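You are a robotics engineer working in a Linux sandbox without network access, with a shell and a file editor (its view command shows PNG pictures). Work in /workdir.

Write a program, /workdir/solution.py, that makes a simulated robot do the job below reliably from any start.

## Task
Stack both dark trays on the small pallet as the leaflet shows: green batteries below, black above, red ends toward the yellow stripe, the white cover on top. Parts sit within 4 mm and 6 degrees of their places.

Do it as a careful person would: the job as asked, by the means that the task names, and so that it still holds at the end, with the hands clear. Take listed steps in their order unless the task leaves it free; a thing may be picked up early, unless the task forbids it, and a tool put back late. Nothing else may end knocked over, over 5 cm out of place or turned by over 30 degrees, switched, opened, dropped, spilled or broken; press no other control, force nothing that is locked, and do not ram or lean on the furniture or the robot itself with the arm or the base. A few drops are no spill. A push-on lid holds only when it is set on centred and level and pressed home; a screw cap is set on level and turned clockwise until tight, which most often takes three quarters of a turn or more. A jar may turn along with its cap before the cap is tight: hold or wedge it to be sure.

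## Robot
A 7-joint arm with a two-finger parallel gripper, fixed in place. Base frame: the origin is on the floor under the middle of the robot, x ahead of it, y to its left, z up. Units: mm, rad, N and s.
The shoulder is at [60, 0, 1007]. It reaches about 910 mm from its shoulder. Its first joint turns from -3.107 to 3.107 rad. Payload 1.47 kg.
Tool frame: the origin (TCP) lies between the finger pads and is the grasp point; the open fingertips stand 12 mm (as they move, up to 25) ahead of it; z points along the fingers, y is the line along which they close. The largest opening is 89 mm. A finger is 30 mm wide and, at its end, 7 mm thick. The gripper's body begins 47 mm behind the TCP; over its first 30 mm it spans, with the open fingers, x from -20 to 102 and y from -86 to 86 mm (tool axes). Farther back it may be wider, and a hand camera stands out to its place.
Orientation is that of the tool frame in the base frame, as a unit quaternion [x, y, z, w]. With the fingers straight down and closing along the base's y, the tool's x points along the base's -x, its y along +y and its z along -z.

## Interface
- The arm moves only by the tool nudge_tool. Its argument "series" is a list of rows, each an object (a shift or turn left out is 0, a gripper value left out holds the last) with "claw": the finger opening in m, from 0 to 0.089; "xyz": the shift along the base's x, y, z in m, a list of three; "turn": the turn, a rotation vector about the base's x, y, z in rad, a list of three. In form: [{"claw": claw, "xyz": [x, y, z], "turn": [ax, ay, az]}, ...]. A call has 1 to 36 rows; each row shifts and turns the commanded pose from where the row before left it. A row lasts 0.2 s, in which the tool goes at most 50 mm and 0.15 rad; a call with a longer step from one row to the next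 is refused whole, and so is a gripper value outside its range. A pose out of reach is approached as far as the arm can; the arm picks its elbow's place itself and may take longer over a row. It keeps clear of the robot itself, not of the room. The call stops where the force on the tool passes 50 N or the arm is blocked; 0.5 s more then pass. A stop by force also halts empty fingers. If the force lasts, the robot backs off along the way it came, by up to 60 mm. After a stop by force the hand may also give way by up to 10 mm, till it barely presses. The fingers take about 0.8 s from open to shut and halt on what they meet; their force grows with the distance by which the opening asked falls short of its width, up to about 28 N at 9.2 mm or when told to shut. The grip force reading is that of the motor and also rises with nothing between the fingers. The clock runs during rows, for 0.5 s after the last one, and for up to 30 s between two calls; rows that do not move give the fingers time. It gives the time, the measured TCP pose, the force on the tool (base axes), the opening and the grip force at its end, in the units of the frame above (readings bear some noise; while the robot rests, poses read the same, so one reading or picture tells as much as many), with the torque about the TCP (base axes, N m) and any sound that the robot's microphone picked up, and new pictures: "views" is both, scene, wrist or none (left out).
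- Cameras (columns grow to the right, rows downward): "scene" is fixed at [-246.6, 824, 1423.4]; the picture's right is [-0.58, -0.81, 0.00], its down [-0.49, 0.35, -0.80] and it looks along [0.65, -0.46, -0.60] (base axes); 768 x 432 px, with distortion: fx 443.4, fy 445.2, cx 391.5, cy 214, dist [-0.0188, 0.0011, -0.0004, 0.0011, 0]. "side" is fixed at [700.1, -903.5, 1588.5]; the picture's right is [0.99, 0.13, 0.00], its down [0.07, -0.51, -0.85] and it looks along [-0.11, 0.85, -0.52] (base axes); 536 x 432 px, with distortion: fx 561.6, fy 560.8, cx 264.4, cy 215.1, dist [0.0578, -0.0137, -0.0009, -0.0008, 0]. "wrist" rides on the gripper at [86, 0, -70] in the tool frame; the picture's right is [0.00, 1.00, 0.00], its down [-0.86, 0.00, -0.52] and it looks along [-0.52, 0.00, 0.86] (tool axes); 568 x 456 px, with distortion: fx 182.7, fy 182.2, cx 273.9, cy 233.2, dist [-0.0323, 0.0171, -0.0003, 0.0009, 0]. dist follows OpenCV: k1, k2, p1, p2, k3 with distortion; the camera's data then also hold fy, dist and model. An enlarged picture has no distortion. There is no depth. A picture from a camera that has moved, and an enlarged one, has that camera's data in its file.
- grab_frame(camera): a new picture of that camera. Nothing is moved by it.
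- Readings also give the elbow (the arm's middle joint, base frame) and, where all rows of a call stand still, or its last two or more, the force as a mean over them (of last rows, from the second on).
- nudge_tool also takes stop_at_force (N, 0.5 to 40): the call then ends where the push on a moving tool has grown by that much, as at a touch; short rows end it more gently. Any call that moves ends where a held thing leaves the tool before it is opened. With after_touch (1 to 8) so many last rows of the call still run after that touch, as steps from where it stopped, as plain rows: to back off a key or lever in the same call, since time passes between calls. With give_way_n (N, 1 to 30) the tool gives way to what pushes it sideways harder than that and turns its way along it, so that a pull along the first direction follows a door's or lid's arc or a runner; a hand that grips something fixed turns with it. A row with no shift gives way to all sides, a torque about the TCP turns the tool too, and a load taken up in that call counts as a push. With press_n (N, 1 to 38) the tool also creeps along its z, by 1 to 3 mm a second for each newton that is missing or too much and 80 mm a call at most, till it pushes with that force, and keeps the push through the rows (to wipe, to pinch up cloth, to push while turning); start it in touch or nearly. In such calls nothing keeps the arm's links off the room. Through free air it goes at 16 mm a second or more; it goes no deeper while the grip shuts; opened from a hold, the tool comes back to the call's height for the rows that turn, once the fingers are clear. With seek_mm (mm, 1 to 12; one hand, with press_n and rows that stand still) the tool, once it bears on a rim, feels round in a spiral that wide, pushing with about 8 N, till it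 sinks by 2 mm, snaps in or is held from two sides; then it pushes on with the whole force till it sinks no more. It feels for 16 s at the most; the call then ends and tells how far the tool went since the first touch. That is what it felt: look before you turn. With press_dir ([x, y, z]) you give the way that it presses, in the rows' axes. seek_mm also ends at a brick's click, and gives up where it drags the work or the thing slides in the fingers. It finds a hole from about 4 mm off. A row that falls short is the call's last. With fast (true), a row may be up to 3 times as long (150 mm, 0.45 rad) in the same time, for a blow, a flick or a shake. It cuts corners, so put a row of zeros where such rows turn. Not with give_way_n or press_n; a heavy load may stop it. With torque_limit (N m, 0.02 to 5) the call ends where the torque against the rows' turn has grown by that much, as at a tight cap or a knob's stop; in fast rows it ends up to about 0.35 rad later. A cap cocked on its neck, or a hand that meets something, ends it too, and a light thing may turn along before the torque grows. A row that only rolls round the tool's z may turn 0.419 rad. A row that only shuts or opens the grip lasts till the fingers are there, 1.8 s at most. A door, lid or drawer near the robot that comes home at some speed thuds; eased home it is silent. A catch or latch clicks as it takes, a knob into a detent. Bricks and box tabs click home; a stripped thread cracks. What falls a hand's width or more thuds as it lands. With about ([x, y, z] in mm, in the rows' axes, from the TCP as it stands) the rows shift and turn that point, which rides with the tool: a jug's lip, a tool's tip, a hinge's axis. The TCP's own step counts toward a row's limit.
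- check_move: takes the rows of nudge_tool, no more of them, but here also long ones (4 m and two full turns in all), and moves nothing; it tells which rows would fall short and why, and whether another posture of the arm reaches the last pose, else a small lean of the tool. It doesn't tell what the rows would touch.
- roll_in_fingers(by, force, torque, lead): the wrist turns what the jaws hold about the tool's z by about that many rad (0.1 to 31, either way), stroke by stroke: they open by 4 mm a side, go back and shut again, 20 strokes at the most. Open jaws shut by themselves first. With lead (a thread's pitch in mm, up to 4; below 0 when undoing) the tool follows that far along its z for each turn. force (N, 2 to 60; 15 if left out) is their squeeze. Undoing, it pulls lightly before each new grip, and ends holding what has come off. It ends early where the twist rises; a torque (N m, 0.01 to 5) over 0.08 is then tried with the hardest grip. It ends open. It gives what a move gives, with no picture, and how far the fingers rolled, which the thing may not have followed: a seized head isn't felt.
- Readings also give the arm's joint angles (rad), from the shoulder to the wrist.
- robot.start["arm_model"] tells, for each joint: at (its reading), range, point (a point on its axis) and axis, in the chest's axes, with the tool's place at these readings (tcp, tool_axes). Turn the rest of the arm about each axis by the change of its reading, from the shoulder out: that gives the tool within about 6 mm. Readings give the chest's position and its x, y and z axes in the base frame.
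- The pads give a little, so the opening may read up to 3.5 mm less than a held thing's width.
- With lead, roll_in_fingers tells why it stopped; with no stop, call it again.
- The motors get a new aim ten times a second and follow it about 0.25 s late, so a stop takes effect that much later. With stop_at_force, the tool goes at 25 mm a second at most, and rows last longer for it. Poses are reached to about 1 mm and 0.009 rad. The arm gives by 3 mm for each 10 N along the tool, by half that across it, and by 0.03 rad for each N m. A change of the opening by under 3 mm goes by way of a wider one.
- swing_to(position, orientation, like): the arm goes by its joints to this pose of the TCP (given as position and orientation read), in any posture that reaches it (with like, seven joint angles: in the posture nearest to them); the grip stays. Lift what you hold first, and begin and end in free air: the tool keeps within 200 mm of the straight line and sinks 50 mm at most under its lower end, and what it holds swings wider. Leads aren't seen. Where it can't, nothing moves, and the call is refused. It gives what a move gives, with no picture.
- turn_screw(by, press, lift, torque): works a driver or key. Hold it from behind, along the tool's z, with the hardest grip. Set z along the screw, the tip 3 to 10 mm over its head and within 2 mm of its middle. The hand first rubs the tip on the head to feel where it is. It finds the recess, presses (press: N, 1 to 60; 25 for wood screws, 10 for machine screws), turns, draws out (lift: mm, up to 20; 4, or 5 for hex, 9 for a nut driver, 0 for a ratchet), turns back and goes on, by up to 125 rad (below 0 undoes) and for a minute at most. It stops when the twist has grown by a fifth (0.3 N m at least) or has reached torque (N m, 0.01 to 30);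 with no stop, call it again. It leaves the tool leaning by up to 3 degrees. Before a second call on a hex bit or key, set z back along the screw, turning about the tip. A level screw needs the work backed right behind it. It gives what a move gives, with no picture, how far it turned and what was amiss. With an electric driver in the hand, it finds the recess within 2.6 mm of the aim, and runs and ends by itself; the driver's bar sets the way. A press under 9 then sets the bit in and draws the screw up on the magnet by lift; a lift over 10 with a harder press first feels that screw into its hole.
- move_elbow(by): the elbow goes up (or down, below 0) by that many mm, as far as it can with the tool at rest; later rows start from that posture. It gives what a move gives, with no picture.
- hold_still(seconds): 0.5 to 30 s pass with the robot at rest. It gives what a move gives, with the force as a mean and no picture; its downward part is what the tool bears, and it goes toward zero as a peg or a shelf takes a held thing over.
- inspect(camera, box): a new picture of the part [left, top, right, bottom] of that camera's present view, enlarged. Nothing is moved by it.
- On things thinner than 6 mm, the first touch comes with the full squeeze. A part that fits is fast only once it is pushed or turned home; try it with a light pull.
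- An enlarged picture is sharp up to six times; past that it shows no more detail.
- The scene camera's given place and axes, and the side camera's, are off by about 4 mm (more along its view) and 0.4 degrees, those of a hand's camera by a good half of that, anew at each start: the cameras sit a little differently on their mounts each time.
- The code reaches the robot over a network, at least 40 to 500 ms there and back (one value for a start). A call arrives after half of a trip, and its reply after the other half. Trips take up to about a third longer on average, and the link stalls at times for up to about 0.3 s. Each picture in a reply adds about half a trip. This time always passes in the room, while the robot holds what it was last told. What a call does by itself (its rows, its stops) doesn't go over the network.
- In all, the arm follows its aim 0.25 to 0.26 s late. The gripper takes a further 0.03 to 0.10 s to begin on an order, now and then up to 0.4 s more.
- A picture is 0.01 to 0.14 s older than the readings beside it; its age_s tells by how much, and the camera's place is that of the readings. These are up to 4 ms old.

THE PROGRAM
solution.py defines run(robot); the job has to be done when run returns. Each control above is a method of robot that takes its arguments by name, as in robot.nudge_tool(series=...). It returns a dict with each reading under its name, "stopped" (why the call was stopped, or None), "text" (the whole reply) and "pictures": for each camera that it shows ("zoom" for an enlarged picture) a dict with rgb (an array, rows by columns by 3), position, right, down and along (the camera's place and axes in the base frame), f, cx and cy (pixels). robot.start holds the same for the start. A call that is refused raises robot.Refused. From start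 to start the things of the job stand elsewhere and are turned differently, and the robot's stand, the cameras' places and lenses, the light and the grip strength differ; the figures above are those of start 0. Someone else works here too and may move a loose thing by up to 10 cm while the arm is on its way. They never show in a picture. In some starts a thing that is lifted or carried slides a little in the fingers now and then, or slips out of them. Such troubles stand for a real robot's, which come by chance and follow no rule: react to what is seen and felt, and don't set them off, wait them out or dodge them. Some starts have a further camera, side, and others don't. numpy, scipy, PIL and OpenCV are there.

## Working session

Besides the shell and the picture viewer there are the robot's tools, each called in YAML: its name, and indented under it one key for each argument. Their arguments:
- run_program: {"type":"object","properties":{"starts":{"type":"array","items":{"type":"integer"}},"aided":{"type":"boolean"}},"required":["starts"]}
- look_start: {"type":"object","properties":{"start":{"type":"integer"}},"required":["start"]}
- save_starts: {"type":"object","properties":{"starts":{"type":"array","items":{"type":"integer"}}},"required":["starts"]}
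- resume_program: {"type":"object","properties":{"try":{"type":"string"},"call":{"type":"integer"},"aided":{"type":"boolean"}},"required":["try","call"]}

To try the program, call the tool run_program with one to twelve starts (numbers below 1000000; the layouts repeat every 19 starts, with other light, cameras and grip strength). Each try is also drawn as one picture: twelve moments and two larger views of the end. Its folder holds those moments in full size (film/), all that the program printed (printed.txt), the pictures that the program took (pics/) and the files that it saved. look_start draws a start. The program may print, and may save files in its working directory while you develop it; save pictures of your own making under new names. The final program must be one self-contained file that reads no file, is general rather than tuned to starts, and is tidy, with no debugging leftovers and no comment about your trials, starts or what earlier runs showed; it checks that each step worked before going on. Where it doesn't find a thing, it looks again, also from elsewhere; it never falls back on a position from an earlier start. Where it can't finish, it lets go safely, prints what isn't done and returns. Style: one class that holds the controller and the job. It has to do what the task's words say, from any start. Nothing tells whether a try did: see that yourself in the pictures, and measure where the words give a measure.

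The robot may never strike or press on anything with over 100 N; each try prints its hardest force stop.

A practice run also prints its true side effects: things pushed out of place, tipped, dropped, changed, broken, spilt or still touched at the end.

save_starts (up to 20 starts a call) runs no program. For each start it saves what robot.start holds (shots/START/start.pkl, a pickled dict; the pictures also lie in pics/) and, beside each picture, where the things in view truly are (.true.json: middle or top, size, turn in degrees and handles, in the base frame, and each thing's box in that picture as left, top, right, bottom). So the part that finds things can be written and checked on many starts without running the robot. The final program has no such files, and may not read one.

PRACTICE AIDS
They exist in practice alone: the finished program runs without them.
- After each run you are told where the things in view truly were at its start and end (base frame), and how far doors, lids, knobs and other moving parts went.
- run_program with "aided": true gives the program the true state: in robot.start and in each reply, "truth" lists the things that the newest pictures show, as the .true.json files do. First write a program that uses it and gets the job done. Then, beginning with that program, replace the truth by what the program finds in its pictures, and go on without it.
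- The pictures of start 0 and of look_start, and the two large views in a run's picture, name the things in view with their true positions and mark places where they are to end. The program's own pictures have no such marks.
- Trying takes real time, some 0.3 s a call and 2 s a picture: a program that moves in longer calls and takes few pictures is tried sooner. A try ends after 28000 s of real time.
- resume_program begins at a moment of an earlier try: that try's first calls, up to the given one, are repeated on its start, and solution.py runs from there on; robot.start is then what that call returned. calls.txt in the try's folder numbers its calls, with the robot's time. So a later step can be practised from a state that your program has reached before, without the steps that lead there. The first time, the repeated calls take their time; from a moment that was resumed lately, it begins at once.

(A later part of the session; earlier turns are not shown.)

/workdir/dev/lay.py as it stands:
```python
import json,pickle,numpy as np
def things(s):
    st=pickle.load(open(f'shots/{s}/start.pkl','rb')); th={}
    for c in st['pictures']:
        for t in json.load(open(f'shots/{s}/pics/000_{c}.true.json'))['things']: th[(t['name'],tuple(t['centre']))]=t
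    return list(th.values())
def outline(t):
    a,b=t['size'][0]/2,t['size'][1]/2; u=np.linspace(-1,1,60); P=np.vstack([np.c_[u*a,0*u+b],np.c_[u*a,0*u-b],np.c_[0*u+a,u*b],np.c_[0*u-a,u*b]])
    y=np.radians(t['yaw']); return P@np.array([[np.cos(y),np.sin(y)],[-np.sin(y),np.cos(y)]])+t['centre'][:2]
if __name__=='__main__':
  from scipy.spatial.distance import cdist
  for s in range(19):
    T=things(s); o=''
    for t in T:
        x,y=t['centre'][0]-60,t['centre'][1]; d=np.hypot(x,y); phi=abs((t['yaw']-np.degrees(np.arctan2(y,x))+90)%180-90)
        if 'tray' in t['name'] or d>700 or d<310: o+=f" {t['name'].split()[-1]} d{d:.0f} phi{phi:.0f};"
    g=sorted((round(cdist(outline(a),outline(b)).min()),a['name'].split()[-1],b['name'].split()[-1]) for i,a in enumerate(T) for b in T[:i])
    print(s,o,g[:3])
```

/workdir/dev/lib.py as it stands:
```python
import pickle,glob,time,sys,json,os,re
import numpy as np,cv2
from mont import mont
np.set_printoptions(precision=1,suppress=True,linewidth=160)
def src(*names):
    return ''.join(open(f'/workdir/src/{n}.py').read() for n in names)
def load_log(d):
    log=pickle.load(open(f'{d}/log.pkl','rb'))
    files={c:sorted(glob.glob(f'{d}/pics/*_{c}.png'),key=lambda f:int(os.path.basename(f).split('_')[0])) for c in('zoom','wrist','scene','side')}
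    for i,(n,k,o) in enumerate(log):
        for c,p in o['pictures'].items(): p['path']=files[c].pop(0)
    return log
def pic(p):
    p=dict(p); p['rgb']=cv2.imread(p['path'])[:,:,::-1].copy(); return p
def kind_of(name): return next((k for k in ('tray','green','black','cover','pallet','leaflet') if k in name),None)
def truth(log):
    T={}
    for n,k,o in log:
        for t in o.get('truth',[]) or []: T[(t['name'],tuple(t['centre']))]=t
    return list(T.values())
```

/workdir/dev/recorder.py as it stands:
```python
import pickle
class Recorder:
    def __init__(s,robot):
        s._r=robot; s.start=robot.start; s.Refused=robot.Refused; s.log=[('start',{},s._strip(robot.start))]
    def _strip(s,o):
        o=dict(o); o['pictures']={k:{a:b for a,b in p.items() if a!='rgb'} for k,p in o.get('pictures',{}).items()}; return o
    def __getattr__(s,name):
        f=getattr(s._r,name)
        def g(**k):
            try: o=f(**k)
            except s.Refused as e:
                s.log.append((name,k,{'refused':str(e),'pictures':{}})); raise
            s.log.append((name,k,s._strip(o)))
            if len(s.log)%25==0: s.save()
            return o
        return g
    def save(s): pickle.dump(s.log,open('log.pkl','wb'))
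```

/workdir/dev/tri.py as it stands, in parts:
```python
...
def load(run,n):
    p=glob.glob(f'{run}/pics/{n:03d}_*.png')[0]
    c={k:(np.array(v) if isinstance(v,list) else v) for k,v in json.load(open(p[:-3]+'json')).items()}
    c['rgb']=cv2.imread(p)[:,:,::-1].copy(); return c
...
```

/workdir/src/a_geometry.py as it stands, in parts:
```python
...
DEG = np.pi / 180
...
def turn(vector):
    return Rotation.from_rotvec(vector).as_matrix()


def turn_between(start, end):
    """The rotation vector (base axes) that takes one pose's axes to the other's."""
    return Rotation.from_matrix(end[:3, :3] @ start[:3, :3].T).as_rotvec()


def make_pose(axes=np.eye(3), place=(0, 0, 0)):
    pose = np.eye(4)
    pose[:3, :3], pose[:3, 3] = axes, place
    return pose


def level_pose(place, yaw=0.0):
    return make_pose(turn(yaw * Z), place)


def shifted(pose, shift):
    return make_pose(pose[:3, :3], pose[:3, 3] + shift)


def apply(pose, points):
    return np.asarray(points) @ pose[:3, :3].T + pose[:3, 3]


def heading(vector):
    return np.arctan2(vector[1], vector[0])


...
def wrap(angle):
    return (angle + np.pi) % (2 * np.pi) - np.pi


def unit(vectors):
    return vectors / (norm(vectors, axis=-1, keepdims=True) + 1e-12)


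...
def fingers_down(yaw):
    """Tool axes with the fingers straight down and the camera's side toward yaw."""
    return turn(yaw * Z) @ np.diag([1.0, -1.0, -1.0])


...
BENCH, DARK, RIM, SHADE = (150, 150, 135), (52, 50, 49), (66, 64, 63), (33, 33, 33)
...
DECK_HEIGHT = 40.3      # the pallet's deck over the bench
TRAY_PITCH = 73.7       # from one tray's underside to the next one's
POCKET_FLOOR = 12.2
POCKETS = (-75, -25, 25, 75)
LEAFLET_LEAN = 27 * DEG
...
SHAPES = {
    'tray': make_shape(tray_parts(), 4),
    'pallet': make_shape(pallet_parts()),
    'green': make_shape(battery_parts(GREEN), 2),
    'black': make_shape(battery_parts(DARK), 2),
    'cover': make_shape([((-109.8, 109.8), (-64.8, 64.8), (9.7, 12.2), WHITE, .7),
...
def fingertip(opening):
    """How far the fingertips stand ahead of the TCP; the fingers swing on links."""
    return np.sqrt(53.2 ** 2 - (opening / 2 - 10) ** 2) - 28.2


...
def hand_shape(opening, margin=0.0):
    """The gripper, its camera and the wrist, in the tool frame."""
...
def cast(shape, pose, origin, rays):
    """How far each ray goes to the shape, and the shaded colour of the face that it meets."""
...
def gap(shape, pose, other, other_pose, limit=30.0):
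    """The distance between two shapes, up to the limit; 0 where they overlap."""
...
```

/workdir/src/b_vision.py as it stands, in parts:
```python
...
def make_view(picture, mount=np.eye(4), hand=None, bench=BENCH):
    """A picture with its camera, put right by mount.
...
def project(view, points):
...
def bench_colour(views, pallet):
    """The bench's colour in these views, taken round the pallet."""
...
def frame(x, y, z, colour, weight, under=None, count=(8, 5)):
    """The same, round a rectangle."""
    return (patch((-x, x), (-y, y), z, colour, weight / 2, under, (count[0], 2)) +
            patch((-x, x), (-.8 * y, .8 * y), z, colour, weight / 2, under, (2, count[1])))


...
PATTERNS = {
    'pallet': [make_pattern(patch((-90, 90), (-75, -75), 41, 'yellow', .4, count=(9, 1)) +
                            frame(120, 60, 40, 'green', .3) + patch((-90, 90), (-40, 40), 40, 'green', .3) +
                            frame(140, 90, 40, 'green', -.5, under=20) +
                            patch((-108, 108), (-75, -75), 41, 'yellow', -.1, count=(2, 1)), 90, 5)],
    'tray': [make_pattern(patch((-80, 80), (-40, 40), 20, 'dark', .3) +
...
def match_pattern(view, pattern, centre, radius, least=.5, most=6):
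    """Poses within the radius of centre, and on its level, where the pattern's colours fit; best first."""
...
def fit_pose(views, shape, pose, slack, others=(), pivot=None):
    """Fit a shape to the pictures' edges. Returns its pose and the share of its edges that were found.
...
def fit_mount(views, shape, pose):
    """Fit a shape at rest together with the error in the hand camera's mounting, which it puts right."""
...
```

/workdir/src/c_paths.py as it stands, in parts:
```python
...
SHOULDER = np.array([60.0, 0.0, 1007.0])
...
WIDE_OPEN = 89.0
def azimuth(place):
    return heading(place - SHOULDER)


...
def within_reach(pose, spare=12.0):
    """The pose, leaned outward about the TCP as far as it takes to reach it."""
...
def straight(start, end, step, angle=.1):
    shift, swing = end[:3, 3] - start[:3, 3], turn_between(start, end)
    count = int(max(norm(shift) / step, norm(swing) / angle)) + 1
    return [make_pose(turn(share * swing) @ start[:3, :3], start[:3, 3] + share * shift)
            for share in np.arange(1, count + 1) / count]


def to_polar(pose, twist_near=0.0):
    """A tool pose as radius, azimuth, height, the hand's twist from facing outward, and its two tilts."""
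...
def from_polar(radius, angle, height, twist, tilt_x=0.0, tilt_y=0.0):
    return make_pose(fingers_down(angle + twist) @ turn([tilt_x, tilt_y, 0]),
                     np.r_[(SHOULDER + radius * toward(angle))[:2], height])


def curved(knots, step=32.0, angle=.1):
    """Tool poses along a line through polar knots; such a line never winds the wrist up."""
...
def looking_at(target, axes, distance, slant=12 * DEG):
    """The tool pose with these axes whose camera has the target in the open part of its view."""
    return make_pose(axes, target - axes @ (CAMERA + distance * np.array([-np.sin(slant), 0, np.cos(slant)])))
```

```bash
cd /workdir; cat > src/d_grasps.py <<'E'
# ---------------------------------------------------------------- grasps

def grasps_on(top, closing, width, room, depth, slides, leans, cost=0.0, give=1.0):
    """Grasps from above on a rib of this width, as tool poses in the thing's frame.

    The fingers open by room more than the width and reach depth below top. They may slide along the rib,
    lean along it (degrees; above 0 the camera rises) and stand up to give degrees askew.
    """
    grasps = []
    for side, slide, lean in product((1, -1), slides, np.multiply(leans, DEG)):
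        along = np.cross(side * closing, -Z)
        axes = np.c_[along, side * closing, -Z] @ turn(lean * Y)
        tip = top + slide * along - (depth - 14 * abs(np.sin(lean))) * Z
        grasps.append(Record(pose=make_pose(axes, tip - fingertip(width) * axes[:, 2]), width=width,
                             opening=min(width + room, WIDE_OPEN), give=give * DEG,
                             cost=cost + abs(slide) / 20 + abs(lean) * 3))
    return grasps


def tray_grasps():
    leans = range(0, 36, 5)
    grasps = grasps_on(26 * Z, X, 83.3, 6, 9, (-30, -15, 0), leans)
    for side in (-1, 1):
        grasps += grasps_on(26 * Z + side * 25 * X, X, 33.3, 6, 9, (-30, -15, 0), leans, cost=1.5)
        grasps += grasps_on(40.2 * Z + side * 63 * Y, Y, 4, 11, 12.5, (-30, -15, 0, 15), leans, cost=4)
    return grasps


def battery_grasps():
    return [grasp for room, cost in ((12, 0), (7, 1))
            for grasp in grasps_on(58 * Z, Y, 25, room, 30, (-26, -13, 0, 13, 26), (-15, -8, 0, 8, 16, 24), cost, 6)]


GRASPS = {'tray': tray_grasps(), 'green': battery_grasps(), 'black': battery_grasps(),
          'cover': grasps_on(38 * Z, Y, 16.2, 16, 21, (-15, 0, 15), (0, 10, 20))}
ENTRY = {'tray': 8, 'cover': 8, 'green': 14, 'black': 14}     # how deep each kind sinks into its place


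def twist_cost(pose):
    """Grows as the hand nears the end of its last joint's travel."""
    return max(abs(to_polar(pose)[3]) / DEG - 130, 0) / 20


def middle(thing):
    return apply(thing.pose, SHAPES[thing.kind].corners.mean(0))


def both_ways(pose):
    return [pose, pose @ level_pose((0, 0, 0), np.pi)]


def misfit(pose, goals):
    """How far a pose is from the nearest of the goals: the distance and the angle."""
    goal = min(goals, key=lambda goal: norm(turn_between(goal, pose)))
    return norm(pose[:3, 3] - goal[:3, 3]), norm(turn_between(goal, pose))


E
cat > src/e_job.py <<'E'
# ---------------------------------------------------------------- the controller and the job

LOOSE = ('tray', 'cover', 'green', 'black')
NAMES = {'tray': 'a tray', 'cover': 'the cover', 'green': 'a green battery', 'black': 'a black battery'}


def slack(shift, lift, tilt, spin):
    """How far a thing at rest may be from its supposed pose (mm and degrees)."""
    return np.array([shift, shift, lift, tilt * DEG, tilt * DEG, spin * DEG])


class TrayStacker:
    """Drives the arm, keeps track of the things on the bench, and builds the stack.

    A step that does not work raises RuntimeError; place() then looks again and tries anew.
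    """

    def __init__(self, robot):
        self.robot = robot
        self.note(robot.start)
        self.lens = make_view(robot.start['pictures']['wrist'])
        self.camera = inv(self.tool) @ self.lens.pose
        self.mount = np.eye(4)
        self.bench_colour, self.bench_height = BENCH, 740.0
        self.things, self.pallet, self.held = [], None, None

    # ------------------------------------------------------------ moving

    def note(self, reply):
        self.reply = reply
        self.tool = make_pose(Rotation.from_quat(reply['orientation']).as_matrix(), reply['position'])

    def follow(self, poses, touch=None):
        """Take the tool through the poses. With touch (N), stop at a touch and tell whether there was one."""
        poses = [self.tool] + poses
        rows = [{'xyz': ((b[:3, 3] - a[:3, 3]) / 1000).tolist(), 'turn': turn_between(a, b).tolist()}
                for a, b in zip(poses, poses[1:])]
        for first in range(0, len(rows), 36):
            self.note(self.robot.nudge_tool(series=rows[first:first + 36], **({'stop_at_force': touch} if touch else {})))
            if self.held and self.reply['width'] < self.held.grasp.width - 6:
                raise RuntimeError('it slipped out of the fingers')
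            if self.reply['stopped']:
                if touch:
                    return True
                raise RuntimeError(self.reply['stopped'])
        distance, angle = misfit(self.tool, poses[-1:])
        if distance > 10 or angle > 3 * DEG:
            raise RuntimeError('the arm fell short')
        return False

    def move(self, goal, step=20.0, touch=None, rest=1):
        poses = [within_reach(pose, 6) for pose in straight(self.tool, goal, step, .06)]
        return self.follow(poses + poses[-1:] * rest, touch)

    def settle(self, goal):
        """Bring the tool to a near goal as exactly as the arm allows."""
        for _ in range(3):
            if self.move(goal, 5, touch=8):
                raise RuntimeError('something is in the way')
            distance, angle = misfit(self.tool, [within_reach(goal, 6)])
            if distance < .8 and angle < .5 * DEG:
                break

    def set_opening(self, opening):
        self.note(self.robot.nudge_tool(series=[{'claw': opening / 1000}]))

    def clearance(self, shape, pose, but=None, limit=30.0):
        """The distance from a shape to the nearest known thing."""
        for thing in self.things:
            if thing is not but:
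                limit = gap(shape, pose, SHAPES[thing.kind], thing.pose, limit)
        return limit

    def headroom(self, tool):
        """How well the hand, with what it holds, clears the known things and any low clutter on the bench."""
        bodies = [(hand_shape(round(self.reply['width'])), tool)]
        if self.held:
            bodies.append((SHAPES[self.held.kind], tool @ self.held.grip))
        return min(min(self.clearance(shape, pose, self.held),
                       apply(pose, shape.points)[:, 2].min() - self.bench_height - 65) for shape, pose in bodies)

    def travel(self, goal):
        """Go up, round the robot and down to the goal, no higher than it takes to clear everything."""
        start = to_polar(self.tool, -self.reply['joint angles'][6])
        end = to_polar(goal, start[3] / 15)
        best = -np.inf, None
        for rise, radius in product(range(0, 300, 20), (np.inf, min(start[0], end[0]), 480)):
            first, last = (np.r_[knot[:2], max(start[2], end[2]) + rise, knot[3:]] for knot in (start, end))
            knots = [first, np.r_[min(first[0], radius), first[1:]], np.r_[min(last[0], radius), last[1:]], last]
            room = 20.0
            for pose in curved(knots):
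                room = min(room, self.headroom(pose))
                if room <= best[0] or room < 1:
                    break
            if room > best[0]:
                best = room, knots
            if room >= 20:
                break
        if best[0] < 4:
            raise RuntimeError('there is no free way')
        poses = curved([start] + best[1] + [end])
        self.follow(poses + poses[-1:] * 2)

    def take_posture(self, angle):
        """Swing to a raised pose with the elbow upright and the wrist unwound."""
        pose = from_polar(450, angle, self.bench_height + 340, 0)
        self.note(self.robot.swing_to(position=pose[:3, 3].tolist(), like=[float(angle), 0, 0, 1.9, 0, 1.25, 0],
                                      orientation=Rotation.from_matrix(pose[:3, :3]).as_quat().tolist()))

    # ------------------------------------------------------------ seeing

    def wrist_view(self, picture):
        return make_view(picture, self.mount, (hand_shape(round(self.reply['width']), 3), self.tool), self.bench_colour)

    def look(self):
        return self.wrist_view(self.robot.grab_frame(camera='wrist')['pictures']['wrist'])

    def look_closely(self, thing, margin=10):
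        """An enlarged view of a thing."""
        self.lens.pose = self.tool @ self.camera @ self.mount
        corners = SHAPES[thing.kind].corners
        pixels = project(self.lens, apply(thing.pose, corners + margin * np.sign(corners - corners.mean(0))))
        low = pixels.min(0).clip(0, self.lens.size - 60)
        high = pixels.max(0).clip(low + 60, self.lens.size)
        reply = self.robot.inspect(camera='wrist', box=np.r_[low, high].astype(int).tolist())
        return self.wrist_view(reply['pictures']['zoom'])

    def viewpoint(self, thing, axes):
        distance = 200 if thing.kind in ('green', 'black') else 250
        return within_reach(looking_at(middle(thing), axes, distance, 16 * DEG))

    def neighbours(self, thing):
        return [(SHAPES[other.kind], other.pose) for other in self.things
                if other is not thing and other.kind != 'leaflet' and norm(middle(other) - middle(thing)) < 260]

    def measure(self, thing, views, leeway, pivot=None):
        """Fit a thing's pose to the views; returns the share of its edges that were found."""
        thing.pose, support = fit_pose(views, SHAPES[thing.kind], thing.pose, leeway, self.neighbours(thing), pivot)
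        return support

    def pallet_views(self):
        """Views that may show the pallet: the fixed cameras' first, then the hand's from all round."""
        yield from (make_view(picture) for name, picture in self.robot.start['pictures'].items() if name != 'wrist')
        self.take_posture(azimuth(self.tool[:3, 3]))
        for angle in (0, 35, 70, -35, -70):
            self.travel(from_polar(480, angle * DEG, self.bench_height + 340, 0, 0, 15 * DEG))
            yield self.look()

    def find_pallet(self):
        for view in self.pallet_views():
            for _, pose in match_pattern(view, PATTERNS['pallet'][0], np.r_[SHOULDER[:2], self.bench_height], 850, .75, 1):
                pallet = Record(kind='pallet', pose=pose, fixed=True)
                self.take_posture(azimuth(pose[:3, 3]))
                self.travel(looking_at(middle(pallet), fingers_down(azimuth(pose[:3, 3])), 290))
                if self.measure(pallet, [self.look_closely(pallet, 50)], slack(30, 10, 0, 4)) > .6:
                    self.pallet = pallet
                    self.things.append(pallet)
                    return
        raise RuntimeError('the pallet is nowhere to be seen')

    def calibrate(self):
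        """View the pallet from several sides to learn its pose, the bench's level and how the camera sits."""
        centre, views = middle(self.pallet), []
        for twist, lean, aside, distance in ((0, 0, 120, 270), (0, 0, -120, 230), (0, 30, 0, 250),
                                             (90, 0, 50, 240), (-90, 0, -50, 240)):
            axes = fingers_down(azimuth(centre) + twist * DEG) @ turn(lean * DEG * Y)
            self.travel(within_reach(looking_at(centre - aside * axes[:, 1], axes, distance)))
            views.append(self.look_closely(self.pallet, 35))
        self.pallet.pose, self.mount = fit_mount(views, SHAPES['pallet'], self.pallet.pose)
        self.bench_height = self.pallet.pose[2, 3]
        self.bench_colour = bench_colour(views, self.pallet.pose)

    def find_leaflet(self):
        """The leaflet stands tall behind the pallet, so the paths must know of it."""
        behind = apply(self.pallet.pose, 180 * Y)
        for turned in (0, 12, -12):
            self.travel(from_polar(470, azimuth(behind) + turned * DEG, self.bench_height + 340, 0, 0, 35 * DEG))
            for _, pose in match_pattern(self.look(), PATTERNS['leaflet'][0], behind, 220, 1.0, 3):
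                self.things.append(Record(kind='leaflet', pose=pose, fixed=True))
                return

    def hidden(self, view, place):
        """Whether the pallet or the stack stands between the camera and a place."""
        eye = view.pose[:3, 3]
        return any(cast(SHAPES[thing.kind], thing.pose, eye, unit(place - eye)[None])[0] < norm(place - eye)
                   for thing in self.things if thing.fixed)

    def detect(self, view, centre, radius):
        """The loose things that a view shows on the bench round centre."""
        found = []
        for kind in LOOSE:
            for pattern in PATTERNS[kind]:
                for score, pose in match_pattern(view, pattern, np.r_[centre[:2], self.bench_height], radius, .7):
                    thing = Record(kind=kind, pose=pose, fixed=False)
                    if not self.hidden(view, middle(thing)):
                        thing.pose, support = fit_pose([view], SHAPES[kind], pose, slack(8, .5, 0, 5))
                        thing.quality = score + support
                        if support > .35 and thing.quality > 1.22:
                            found.append(thing)
        return found

    def learn(self, found):
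        """Take found things in, in place of the loose ones that were thought to stand there."""
        for thing in sorted(found, key=lambda thing: thing.quality):
            self.things = [other for other in self.things if other.fixed or not same_place(thing, other)] + [thing]

    def survey(self, angles=(-36, -14, 8, 30), twist=-90):
        """Look over the whole bench and note all loose things anew."""
        found = []
        for angle in angles:
            self.travel(from_polar(540, azimuth(middle(self.pallet)) + angle * DEG, self.bench_height + 340, twist * DEG))
            found += self.detect(self.look(), self.tool[:3, 3] + 20 * self.tool[:3, 0], 450)
        self.things = [thing for thing in self.things if thing.fixed]
        self.learn(found)

    # ------------------------------------------------------------ handling

    def hand_room(self, thing, pose, grasp):
        """The least gap round the hand as it comes down to a grasp on a thing at this pose."""
        hand, tool = hand_shape(round(grasp.opening)), within_reach(pose @ grasp.pose)
        if gap(hand, grasp.pose, SHAPES[thing.kind], np.eye(4), 2) < .5:
            return 0.0
        room = min(8, apply(tool, hand.points)[:, 2].min() - self.bench_height)
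        for rise in (0, 25, 60, 100):
            room = self.clearance(hand, within_reach(shifted(tool, rise * Z)), thing, room)
        return room

    def plan(self, things, goals):
        """The best way to bring one of the things to one of the goals, or None."""
        options = []
        for thing in things:
            for grasp, goal in product(GRASPS[thing.kind], goals):
                ends = thing.pose @ grasp.pose, goal @ grasp.pose
                askew = [norm(turn_between(end, within_reach(end))) for end in ends]
                if askew[0] <= grasp.give and askew[1] <= DEG:
                    cost = grasp.cost + 20 * askew[0] + sum(map(twist_cost, ends))
                    options.append(Record(cost=cost, thing=thing, grasp=grasp, goal=goal))
        best = None
        for option in sorted(options, key=lambda option: option.cost):
            if best and option.cost >= best.cost:
                break
            room = self.hand_room(option.thing, option.thing.pose, option.grasp)
            if room >= 2 and self.hand_room(option.thing, option.goal, option.grasp) >= 1:
                option.cost += .5 * (8 - room)
                if not best or option.cost < best.cost:
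                    best = option
        return best

    def approach(self, plan, goals):
        """Look at the planned thing from above and bring the fingers over it; returns the plan as it then stands."""
        thing = plan.thing
        self.travel(self.viewpoint(thing, (thing.pose @ plan.grasp.pose)[:3, :3]))
        found = self.detect(self.look(), middle(thing), 200)
        self.things.remove(thing)
        self.learn(found)
        near = [other for other in found if other.kind == thing.kind and same_place(thing, other)
                and any(other is known for known in self.things)]
        new = self.plan(near, goals)
        if not new:
            raise RuntimeError('it is no longer where it was seen')
        thing, grasp = new.thing, new.grasp
        view_from = self.viewpoint(thing, (thing.pose @ grasp.pose)[:3, :3])
        if misfit(self.tool, [view_from])[1] > 20 * DEG:
            self.travel(view_from)
        self.set_opening(grasp.opening)
        if self.move(shifted(thing.pose @ grasp.pose, 45 * Z), 5, touch=6):
            raise RuntimeError('something is in the way')
        return new

    def pick(self, plan):
        thing, grasp = plan.thing, plan.grasp
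        seen = thing.pose
        support = self.measure(thing, [self.look_closely(thing)], slack(4, .5, 0, 3))
        if support < .35 or misfit(thing.pose, [seen])[0] > 6:
            raise RuntimeError('it has moved')
        tool = within_reach(thing.pose @ grasp.pose)
        self.settle(shifted(tool, 35 * Z))
        if self.move(tool, 3, touch=5) and self.tool[2, 3] - tool[2, 3] > 3.5:
            raise RuntimeError('the fingers landed on something')
        self.set_opening(0)
        if not -4.5 < self.reply['width'] - grasp.width < 2.5:
            raise RuntimeError('the fingers did not close on it')
        thing.grasp, thing.grip = grasp, inv(grasp.pose)
        self.held = thing
        self.move(shifted(self.tool, 20 * Z), 7, rest=0)

    def feel_grip(self):
        """See how the held thing sits in the fingers."""
        thing = self.held
        thing.pose = supposed = self.tool @ thing.grip
        view = self.look_closely(thing)
        pivot = self.tool @ level_pose(15 * Z)
        support = self.measure(thing, [view], np.array([5, 1, 5, 3 * DEG, 5 * DEG, 1.5 * DEG]), pivot)
        if support < .35:
            raise RuntimeError('it sits in the fingers in no known way')
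        thing.grip = inv(self.tool) @ thing.pose

    def set_down(self, goal):
        thing, entry = self.held, ENTRY[self.held.kind]
        self.travel(shifted(goal @ inv(thing.grip), (entry + 22) * Z))
        for _ in range(4):
            self.feel_grip()
            tool = goal @ inv(thing.grip)
            self.move(shifted(tool, (entry + 12) * Z), 6)
            self.settle(shifted(tool, (entry + 4) * Z))
            self.move(shifted(tool, -8 * Z), 2, touch=7)
            if self.tool[2, 3] - tool[2, 3] < 3.5:
                break
            self.move(shifted(self.tool, 20 * Z), 6)
        self.let_go()

    def let_go(self):
        thing, self.held = self.held, None
        thing.pose = self.tool @ thing.grip
        self.set_opening(min(thing.grasp.opening, thing.grasp.width + 9))
        self.move(shifted(self.tool, 45 * Z), 9, rest=0)

    def is_seated(self, thing, goals):
        self.travel(self.viewpoint(thing, self.tool[:3, :3]))
        self.set_opening(WIDE_OPEN)
        support = self.measure(thing, [self.look_closely(thing)], slack(4, 4, 3, 3))
        distance, angle = misfit(thing.pose, goals)
        return support > .35 and distance < 3.3 and angle < 2.5 * DEG

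    def recover(self):
        """After a step that failed: open the hand and take it up."""
        self.held = None
        self.set_opening(min(self.reply['width'] + 9, WIDE_OPEN))
        self.move(shifted(self.tool, 60 * Z), 10)

    def place(self, kind, goals):
        """Bring a loose thing of this kind to one of the goals, and return it once it is seen to sit there."""
        for attempt in range(5):
            try:
                plan = self.plan([thing for thing in self.things if thing.kind == kind and not thing.fixed], goals)
                if not plan:
                    self.survey()
                    continue
                plan = self.approach(plan, goals)
                self.pick(plan)
                self.set_down(plan.goal)
                if self.is_seated(plan.thing, goals):
                    plan.thing.fixed = True
                    return plan.thing
            except RuntimeError as setback:
                print(f'{NAMES[kind]}: {setback}')
                self.recover()
        raise RuntimeError(f'{NAMES[kind]} could not be put in its place')

    # ------------------------------------------------------------ the job

    def stack(self):
        self.find_pallet()
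        self.calibrate()
        self.find_leaflet()
        self.survey()
        seat = shifted(self.pallet.pose, DECK_HEIGHT * Z)
        for colour in ('green', 'black'):
            tray = self.place('tray', both_ways(seat))
            yaw = heading(seat[:3, 0])
            seat = level_pose(tray.pose[:3, 3], yaw + wrap(2 * (heading(tray.pose[:3, 0]) - yaw)) / 2)
            for x in POCKETS:
                self.place(colour, [seat @ level_pose((x, 0, POCKET_FLOOR), np.pi / 2)])
            seat = shifted(seat, TRAY_PITCH * Z)
        self.place('cover', both_ways(seat))


def same_place(thing, other):
    """Whether two sightings of things of one build cannot both be right."""
    shape = SHAPES[thing.kind]
    local = apply(inv(thing.pose), middle(other))
    return (len(shape.low) == len(SHAPES[other.kind].low) and
            ((local > shape.corners[0] - 5) & (local < shape.corners[-1] + 5)).all())


def run(robot):
    TrayStacker(robot).stack()
E
cat > dev/trace.py <<'E'


import pickle, time, traceback
_T=open('trace.txt','w',buffering=1); _S={}
np.set_printoptions(precision=1,suppress=True,linewidth=200)
def _p(P): return f"{P[:3,3]} yaw {heading(P[:3,0])/DEG:.1f} up {P[:3,2]*100}"
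def _d(a,b,F=None):
    F=np.eye(4) if F is None else F
    return f"d {(b[:3,3]-a[:3,3])@F[:3,:3]} r {turn_between(a,b)@F[:3,:3]/DEG}"
def _log(*a):
    s=_S.get('s'); print(f"[{len(s.robot.log)-1 if s else 0} {s.reply['clock'] if s else 0:.0f}s]",*a,file=_T)
def _wrap(name,before=None,after=None):
    f=getattr(TrayStacker,name,None)
    if f is None: return
    def g(self,*a,**k):
        _S['s']=self; m=before(self,*a,**k) if before else None
        try: r=f(self,*a,**k)
        except RuntimeError as e:
            if not hasattr(e,'seen'): e.seen=1; _log('!!',name,e,'| w',self.reply['width'],'F',self.reply['wrist_force'],'|',self.reply['text'][:200].replace('\n',' ; ') if self.reply['stopped'] else '')
            raise
        if after: after(self,r,m,*a,**k)
        return r
    setattr(TrayStacker,name,g)
_wrap('follow',None,lambda s,r,m,poses,touch=None: (r or (_S.get('v') )) and _log('follow',len(poses),'touch' if r else '',_d(poses[-1],s.tool),'F',s.reply['wrist_force'],s.reply['stopped'] or ''))
_wrap('settle',None,lambda s,r,m,goal: _log('settled',_d(goal,s.tool)))
_wrap('set_opening',None,lambda s,r,m,o: o==0 and _log('shut',s.reply['width'],s.reply['grasp_force'],'F',s.reply['wrist_force']))
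def _fit(s,r,m,thing,views,leeway,pivot=None,*a,**k):
    _S['n']=_S.get('n',0)+1
    _log('measure#%d'%_S['n'],thing.kind,f'sup {r:.2f}',_p(thing.pose),_d(m,thing.pose,pivot),f"Fz {s.reply['wrist_force'][2]} w {s.reply['width']}" if s.held else '')
    _S.setdefault('fits',[]).append(dict(n=_S['n'],calls=[v.call for v in views],kind=thing.kind,guess=m,pose=thing.pose,support=r,slack=leeway,pivot=pivot,mount=s.mount,bench=s.bench_colour,
        others=[(o.kind,o.pose) for o in s.things if o is not thing and o.kind!='leaflet' and norm(middle(o)-middle(thing))<260]))
_wrap('measure',lambda s,thing,*a,**k: thing.pose,_fit)
_wrap('wrist_view',None,lambda s,r,m,p: setattr(r,'call',len(s.robot.log)-1))
def _cal(s,r,m):
    _log('pallet',_p(s.pallet.pose),'mount',s.mount[:3,3],Rotation.from_matrix(s.mount[:3,:3]).as_rotvec()*1000,'bench',s.bench_colour); pickle.dump((s.pallet.pose,s.mount),open('cal.pkl','wb'))
_wrap('calibrate',None,_cal)
_wrap('find_leaflet',None,lambda s,r,m: _log('leaflet',[_p(t.pose) for t in s.things if t.kind=='leaflet']))
_wrap('survey',None,lambda s,r,m,*a,**k: _log('survey',' | '.join(f'{t.kind} {t.pose[:3,3]} {heading(t.pose[:3,0])/DEG:.0f} q{t.quality:.2f}' for t in s.things if not t.fixed)))
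def _plan(s,r,m,things,goals,*a,**k):
    if not r: return _log('plan none',len(things))
    g=r.grasp; tip=apply(g.pose,[0,0,fingertip(g.width)])
    _log(f'plan {r.thing.kind} {r.thing.pose[:3,3]} cost {r.cost:.1f} w {g.width} open {g.opening} tip {tip} z {g.pose[:3,2]*100} twists {to_polar(r.thing.pose@g.pose)[3]/DEG:.0f} {to_polar(r.goal@g.pose)[3]/DEG:.0f} ({time.time()-m:.1f}s)')
_wrap('plan',lambda *a,**k: time.time(),_plan)
_wrap('is_seated',None,lambda s,r,m,thing,goals: _log('SEATED' if r else '!! NOT SEATED',thing.kind,_d(min(goals,key=lambda g:norm(turn_between(g,thing.pose))),thing.pose,s.pallet.pose)))
_wrap('recover',None,lambda s,r,m,*a,**k: _log('recovered'))
for _n in ('travel','approach','pick','feel_grip','set_down','place'): _wrap(_n)
_run=run
def run(robot):
    robot=Recorder(robot)
    try: _run(robot)
    except Exception: _log('!! CRASH',traceback.format_exc()); print('crash',traceback.format_exc()[-300:])
    finally: robot.save(); pickle.dump(_S.get('fits',[]),open('fits.pkl','wb'))
E
cat > build.sh <<'E'
#!/bin/bash
# build.sh clean | dev [extra files]
cd /workdir
cat src/a_geometry.py src/b_vision.py src/c_paths.py src/d_grasps.py src/e_job.py > solution.py
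if [ "$1" != clean ]; then shift; cat dev/recorder.py dev/trace.py "$@" >> solution.py; fi
python3 -c "import ast;ast.parse(open('solution.py').read())"; wc -l solution.py
E
chmod +x build.sh; ./build.sh dev
cd dev; cat > t_plan.py <<'E'
from lib import *
exec(src('a_geometry','b_vision','c_paths','d_grasps','e_job'))
from lay import things
def world(s):
    T={(t['name'],tuple(t['centre'])):t for t in things(s)}
    for d in glob.glob('runs/00[78]_start*'):
        if int(d.split('start')[1])%19==s:
            for t in truth(load_log(d)): T[(t['name'],tuple(t['centre']))]=t
    st=pickle.load(open(f'shots/{s}/start.pkl','rb'))
    J=TrayStacker(Record(start=st))
    for t in T.values():
        k=kind_of(t['name'])
        if not k: continue
        p=level_pose([*t['centre'][:2],740],t['yaw']*DEG)
        if k=='leaflet': p=p@make_pose(turn(-LEAFLET_LEAN*X),[0,-96,0])
        J.things.append(Record(kind=k,pose=p,fixed=k in('pallet','leaflet')))
    P=[t for t in J.things if t.kind=='pallet']
    if not P:
        p=match_pattern(make_view(st['pictures']['scene']),PATTERNS['pallet'][0],np.array([60,0,740.]),900)[0][1]
        P=[Record(kind='pallet',pose=p,fixed=True)]; J.things+=P
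    J.pallet=P[0]; return J
if __name__=='__main__':
  for s in range(19):
    J=world(s); seat=shifted(J.pallet.pose,DECK_HEIGHT*Z); o=''; t0=time.time()
    def go(kind,goals):
        global o
        r=J.plan([t for t in J.things if t.kind==kind and not t.fixed],goals)
        if not r: o+=f' {kind} NONE;'; return
        g=r.grasp; tip=apply(g.pose,[0,0,fingertip(g.width)])
        if kind=='tray' or r.cost>1.5: o+=f' {kind} c{r.cost:.1f} w{g.width:.0f}/{g.opening:.0f} tip{tip[:2].round().astype(int)} lean{np.arcsin(g.pose[2,0])/DEG:.0f};'
        r.thing.pose=r.goal; r.thing.fixed=True
    for c in('green','black'):
        go('tray',both_ways(seat))
        for x in POCKETS: go(c,[seat@level_pose((x,0,POCKET_FLOOR),np.pi/2)])
        seat=shifted(seat,TRAY_PITCH*Z)
    go('cover',both_ways(seat)); print(s,'L' if any(t.kind=='leaflet' for t in J.things) else '-',f'{time.time()-t0:.0f}s',o)
E
python3 t_plan.py
```

```text
1096 solution.py
0 L 5s  tray c0.5 w83/89 tip[0 0] lean10; tray c1.3 w83/89 tip[0 0] lean25; black c1.7 w25/37 tip[0 0] lean0;
1 L 5s  tray c0.0 w83/89 tip[0 0] lean0; tray c3.4 w33/39 tip[-25   0] lean35;
2 L 5s  tray c1.1 w83/89 tip[0 0] lean20; green c2.0 w25/37 tip[0 0] lean0; tray c1.3 w83/89 tip[0 0] lean25; black c3.4 w25/32 tip[0 0] lean0;
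3 L 4s  tray c1.0 w83/89 tip[0 0] lean20; green c2.1 w25/37 tip[0 0] lean0; tray c4.5 w4/15 tip[ 0 63] lean10;
4 L 5s  tray c0.0 w83/89 tip[0 0] lean0; tray c5.3 w4/15 tip[  0 -63] lean25; black NONE;
5 - 5s  tray c0.0 w83/89 tip[0 0] lean0; tray c0.0 w83/89 tip[0 0] lean0;
6 L 9s  tray c0.0 w83/89 tip[0 0] lean0; green c2.7 w25/37 tip[0 0] lean0; tray c0.0 w83/89 tip[0 0] lean0; black c2.2 w25/37 tip[0 0] lean16;
7 - 6s  tray c1.8 w33/39 tip[-25   0] lean0; green c1.7 w25/37 tip[0 0] lean0; tray c5.8 w4/15 tip[  0 -63] lean35; black c1.5 w25/37 tip[0 0] lean0;
8 L 6s  tray c0.0 w83/89 tip[0 0] lean0; green c1.9 w25/37 tip[0 0] lean0; green c1.6 w25/37 tip[0 0] lean0; tray c0.7 w83/89 tip[0 0] lean10; black c1.6 w25/37 tip[0 0] lean0;
9 L 6s  tray c0.0 w83/89 tip[0 0] lean0; tray c4.8 w4/15 tip[  0 -63] lean15;
10 - 6s  tray c0.9 w83/89 tip[0 0] lean15; tray c2.0 w83/89 tip[0 0] lean35;
11 L 5s  tray c0.0 w83/89 tip[0 0] lean0; green c1.9 w25/37 tip[0 0] lean0; tray c1.0 w83/89 tip[0 0] lean20;
12 L 6s  tray c0.0 w83/89 tip[0 0] lean0; tray c0.5 w83/89 tip[0 0] lean10;
13 - 5s  tray c4.5 w4/15 tip[  0 -63] lean10; tray c4.8 w4/15 tip[ 0 63] lean15;
14 - 5s  tray c0.0 w83/89 tip[0 0] lean0; green c1.6 w25/37 tip[0 0] lean0; tray c1.0 w83/89 tip[0 0] lean20;
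15 L 5s  tray c0.0 w83/89 tip[0 0] lean0; green c1.9 w25/37 tip[0 0] lean0; tray c0.5 w83/89 tip[0 0] lean10;
16 L 5s  tray c0.0 w83/89 tip[0 0] lean0; tray c0.0 w83/89 tip[0 0] lean0;
17 L 5s  tray c0.0 w83/89 tip[0 0] lean0; green c1.9 w25/37 tip[0 0] lean0; tray c0.5 w83/89 tip[0 0] lean10; black c1.7 w25/37 tip[0 0] lean0;
18 - 5s  tray c0.0 w83/89 tip[0 0] lean0; green c1.6 w25/37 tip[0 0] lean0; tray c1.3 w83/89 tip[0 0] lean25;
```

```bash
cd /workdir; sed -i 's/(-15, -8, 0, 8, 16, 24), cost, 6)/(-15, -8, 0, 8, 16, 24), cost, 10)/' src/d_grasps.py; ./build.sh dev
```

```text
1096 solution.py
```

run_program:
  starts: [17,0,4,1,13]

```text
start 17: the program ran to its end; ended at 279 s after 128 calls; force stops 0; side effects: none; picture: runs/009_start17/film.png
truly, at the start (base frame, mm): dark pocket tray middle [709.0, 373.0, 780.0], turned 106.0 degrees; slim green battery middle [376.0, 340.0, 769.0], turned -121.0 degrees; slim green battery middle [333.0, 250.0, 769.0], turned 15.0 degrees; slim green battery middle [299.0, 484.0, 769.0], turned 135.0 degrees; slim green battery middle [434.0, 463.0, 769.0], turned 132.0 degrees; dark pocket tray middle [553.0, -273.0, 780.0], turned -87.0 degrees; slim black battery middle [397.0, -171.0, 769.0], turned 11.0 degrees; slim black battery middle [252.0, -222.0, 769.0], turned 82.0 degrees; slim black battery middle [505.0, -450.0, 769.0], turned 93.0 degrees; slim black battery middle [385.0, -404.0, 769.0], turned 112.0 degrees; stack cover middle [341.0, 40.0, 759.0], turned -85.0 degrees; small pallet middle [525.0, 50.0, 763.0], turned -90.0 degrees; leaflet middle [780.0, -29.0, 873.0], turned -84.0 degrees
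truly, at the end (base frame, mm): dark pocket tray middle [709.0, 373.0, 780.0], turned 106.0 degrees; slim green battery middle [527.0, -25.0, 821.0], turned 0.0 degrees; slim green battery middle [525.0, 125.0, 821.0], turned 1.0 degrees; slim green battery middle [527.0, 26.0, 821.0], turned 0.0 degrees; slim green battery middle [526.0, 75.0, 821.0], turned 1.0 degrees; dark pocket tray middle [526.0, 50.0, 820.0], turned -90.0 degrees; slim black battery middle [397.0, -171.0, 769.0], turned 11.0 degrees; slim black battery middle [252.0, -222.0, 769.0], turned 82.0 degrees; slim black battery middle [505.0, -450.0, 769.0], turned 93.0 degrees; slim black battery middle [385.0, -404.0, 769.0], turned 112.0 degrees; stack cover middle [341.0, 40.0, 759.0], turned -85.0 degrees; small pallet middle [525.0, 50.0, 763.0], turned -90.0 degrees; leaflet middle [780.0, -29.0, 873.0], turned -84.0 degrees
crash )
  File "solution.py", line 1061, in g
    try: r=f(self,*a,**k)
           ~^^^^^^^^^^^^^
  File "solution.py", line 904, in approach
    self.things.remove(thing)
    ~~~~~~~~~~~~~~~~~~^^^^^^^
ValueError: The truth value of an array with more than one element is ambiguous. Use a.any() or a.all()

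start 0: the program ran to its end; ended at 67 s after 25 calls; force stops 0; side effects: none; picture: runs/009_start0/film.png
truly, at the start (base frame, mm): dark pocket tray middle [341.0, 678.0, 780.0], turned 97.0 degrees; slim green battery middle [301.0, 374.0, 769.0], turned 130.0 degrees; slim green battery middle [129.0, 621.0, 769.0], turned 27.0 degrees; slim green battery middle [233.0, 489.0, 769.0], turned 135.0 degrees; slim green battery middle [359.0, 441.0, 769.0], turned 136.0 degrees; dark pocket tray middle [856.0, 78.0, 780.0], turned -111.0 degrees; slim black battery middle [618.0, 110.0, 769.0], turned -102.0 degrees; slim black battery middle [716.0, 223.0, 769.0], turned -159.0 degrees; slim black battery middle [722.0, -25.0, 769.0], turned -37.0 degrees; slim black battery middle [578.0, 36.0, 769.0], turned 136.0 degrees; stack cover middle [468.0, 211.0, 759.0], turned -50.0 degrees
truly, at the end (base frame, mm): dark pocket tray middle [341.0, 678.0, 780.0], turned 97.0 degrees; slim green battery middle [301.0, 374.0, 769.0], turned 130.0 degrees; slim green battery middle [129.0, 621.0, 769.0], turned 27.0 degrees; slim green battery middle [233.0, 489.0, 769.0], turned 135.0 degrees; slim green battery middle [359.0, 441.0, 769.0], turned 136.0 degrees; dark pocket tray middle [856.0, 78.0, 780.0], turned -111.0 degrees; slim black battery middle [618.0, 110.0, 769.0], turned -102.0 degrees; slim black battery middle [716.0, 223.0, 769.0], turned -159.0 degrees; slim black battery middle [722.0, -25.0, 769.0], turned -37.0 degrees; slim black battery middle [578.0, 36.0, 769.0], turned 136.0 degrees; stack cover middle [468.0, 211.0, 759.0], turned -50.0 degrees; tape measure middle [459.0, 954.0, 773.0], turned -25.0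 degrees
crash )
  File "solution.py", line 1061, in g
    try: r=f(self,*a,**k)
           ~^^^^^^^^^^^^^
  File "solution.py", line 904, in approach
    self.things.remove(thing)
    ~~~~~~~~~~~~~~~~~~^^^^^^^
ValueError: The truth value of an array with more than one element is ambiguous. Use a.any() or a.all()

start 4: the program ran to its end; ended at 109 s after 46 calls; force stops 0; side effects: none; picture: runs/009_start4/film.png
truly, at the start (base frame, mm): dark pocket tray middle [292.0, 617.0, 780.0], turned -150.0 degrees; slim green battery middle [413.0, 557.0, 769.0], turned -142.0 degrees; slim green battery middle [369.0, 351.0, 769.0], turned -156.0 degrees; slim green battery middle [279.0, 421.0, 769.0], turned 54.0 degrees; slim green battery middle [321.0, 287.0, 769.0], turned 138.0 degrees; dark pocket tray middle [861.0, 170.0, 780.0], turned -2.0 degrees; slim black battery middle [585.0, 42.0, 769.0], turned 30.0 degrees; slim black battery middle [675.0, 54.0, 769.0], turned 42.0 degrees; slim black battery middle [781.0, 11.0, 769.0], turned 130.0 degrees; slim black battery middle [789.0, -137.0, 769.0], turned -105.0 degrees; stack cover middle [482.0, 187.0, 759.0], turned -50.0 degrees
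truly, at the end (base frame, mm): dark pocket tray middle [619.0, 337.0, 820.0], turned 135.0 degrees; slim green battery middle [413.0, 557.0, 769.0], turned -142.0 degrees; slim green battery middle [369.0, 351.0, 769.0], turned -156.0 degrees; slim green battery middle [279.0, 421.0, 769.0], turned 54.0 degrees; slim green battery middle [321.0, 287.0, 769.0], turned 138.0 degrees; dark pocket tray middle [861.0, 170.0, 780.0], turned -2.0 degrees; slim black battery middle [585.0, 42.0, 769.0], turned 30.0 degrees; slim black battery middle [675.0, 54.0, 769.0], turned 42.0 degrees; slim black battery middle [781.0, 11.0, 769.0], turned 130.0 degrees; slim black battery middle [789.0, -137.0, 769.0], turned -105.0 degrees; stack cover middle [482.0, 187.0, 759.0], turned -50.0 degrees; small pallet middle [619.0, 336.0, 763.0], turned -45.0 degrees
crash )
  File "solution.py", line 1061, in g
    try: r=f(self,*a,**k)
           ~^^^^^^^^^^^^^
  File "solution.py", line 904, in approach
    self.things.remove(thing)
    ~~~~~~~~~~~~~~~~~~^^^^^^^
ValueError: The truth value of an array with more than one element is ambiguous. Use a.any() or a.all()

start 1: the program ran to its end; ended at 63 s after 25 calls; force stops 0; side effects: none; picture: runs/009_start1/film.png
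truly, at the start (base frame, mm): dark pocket tray middle [313.0, 514.0, 780.0], turned -39.0 degrees; slim green battery middle [323.0, 289.0, 769.0], turned 41.0 degrees; slim green battery middle [254.0, 359.0, 769.0], turned -129.0 degrees; slim green battery middle [209.0, 276.0, 769.0], turned -51.0 degrees; slim green battery middle [111.0, 426.0, 769.0], turned 34.0 degrees; dark pocket tray middle [843.0, 147.0, 780.0], turned 39.0 degrees; slim black battery middle [512.0, 2.0, 769.0], turned 57.0 degrees; slim black battery middle [667.0, 21.0, 769.0], turned 156.0 degrees; slim black battery middle [579.0, -60.0, 769.0], turned 69.0 degrees; slim black battery middle [699.0, -151.0, 769.0], turned -101.0 degrees; stack cover middle [393.0, 130.0, 759.0], turned -32.0 degrees
truly, at the end (base frame, mm): dark pocket tray middle [313.0, 514.0, 780.0], turned -39.0 degrees; slim green battery middle [323.0, 289.0, 769.0], turned 41.0 degrees; slim green battery middle [254.0, 359.0, 769.0], turned -129.0 degrees; slim green battery middle [209.0, 276.0, 769.0], turned -51.0 degrees; slim green battery middle [111.0, 426.0, 769.0], turned 34.0 degrees; dark pocket tray middle [843.0, 147.0, 780.0], turned 39.0 degrees; slim black battery middle [512.0, 2.0, 769.0], turned 57.0 degrees; slim black battery middle [667.0, 21.0, 769.0], turned 156.0 degrees; slim black battery middle [579.0, -60.0, 769.0], turned 69.0 degrees; slim black battery middle [699.0, -151.0, 769.0], turned -101.0 degrees; stack cover middle [393.0, 130.0, 759.0], turned -32.0 degrees; small pallet middle [548.0, 265.0, 763.0], turned -45.0 degrees; leaflet middle [675.0, 523.0, 873.0], turned -40.0 degrees; tape measure middle [424.0, 848.0, 773.0], turned -25.0 degrees
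crash )
  File "solution.py", line 1061, in g
    try: r=f(self,*a,**k)
           ~^^^^^^^^^^^^^
  File "solution.py", line 904, in approach
    self.things.remove(thing)
    ~~~~~~~~~~~~~~~~~~^^^^^^^
ValueError: The truth value of an array with more than one element is ambiguous. Use a.any() or a.all()

start 13: the program ran to its end; ended at 68 s after 25 calls; force stops 0; side effects: none; picture: runs/009_start13/film.png
truly, at the start (base frame, mm): dark pocket tray middle [419.0, 688.0, 780.0], turned 67.0 degrees; slim green battery middle [345.0, 408.0, 769.0], turned 93.0 degrees; slim green battery middle [238.0, 342.0, 769.0], turned -150.0 degrees; slim green battery middle [204.0, 427.0, 769.0], turned -152.0 degrees; slim green battery middle [101.0, 534.0, 769.0], turned -38.0 degrees; dark pocket tray middle [820.0, 112.0, 780.0], turned -157.0 degrees; slim black battery middle [564.0, 97.0, 769.0], turned 29.0 degrees; slim black battery middle [624.0, -12.0, 769.0], turned -21.0 degrees; slim black battery middle [507.0, 10.0, 769.0], turned -54.0 degrees; slim black battery middle [720.0, -132.0, 769.0], turned 106.0 degrees; stack cover middle [436.0, 202.0, 759.0], turned -42.0 degrees; small pallet middle [548.0, 336.0, 763.0], turned -45.0 degrees
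truly, at the end (base frame, mm): dark pocket tray middle [419.0, 688.0, 780.0], turned 67.0 degrees; slim green battery middle [345.0, 408.0, 769.0], turned 93.0 degrees; slim green battery middle [238.0, 342.0, 769.0], turned -150.0 degrees; slim green battery middle [204.0, 427.0, 769.0], turned -152.0 degrees; slim green battery middle [101.0, 534.0, 769.0], turned -38.0 degrees; dark pocket tray middle [820.0, 112.0, 780.0], turned -157.0 degrees; slim black battery middle [564.0, 97.0, 769.0], turned 29.0 degrees; slim black battery middle [624.0, -12.0, 769.0], turned -21.0 degrees; slim black battery middle [507.0, 10.0, 769.0], turned -54.0 degrees; slim black battery middle [720.0, -132.0, 769.0], turned 106.0 degrees; stack cover middle [436.0, 202.0, 759.0], turned -42.0 degrees; small pallet middle [548.0, 336.0, 763.0], turned -45.0 degrees; calculator middle [1103.0, 212.0, 750.0], turned -53.0 degrees; leaflet middle [714.0, 508.0, 873.0], turned -41.0 degrees
crash )
  File "solution.py", line 1061, in g
    try: r=f(self,*a,**k)
           ~^^^^^^^^^^^^^
  File "solution.py", line 904, in approach
    self.things.remove(thing)
    ~~~~~~~~~~~~~~~~~~^^^^^^^
ValueError: The truth value of an array with more than one element is ambiguous. Use a.any() or a.all()
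```

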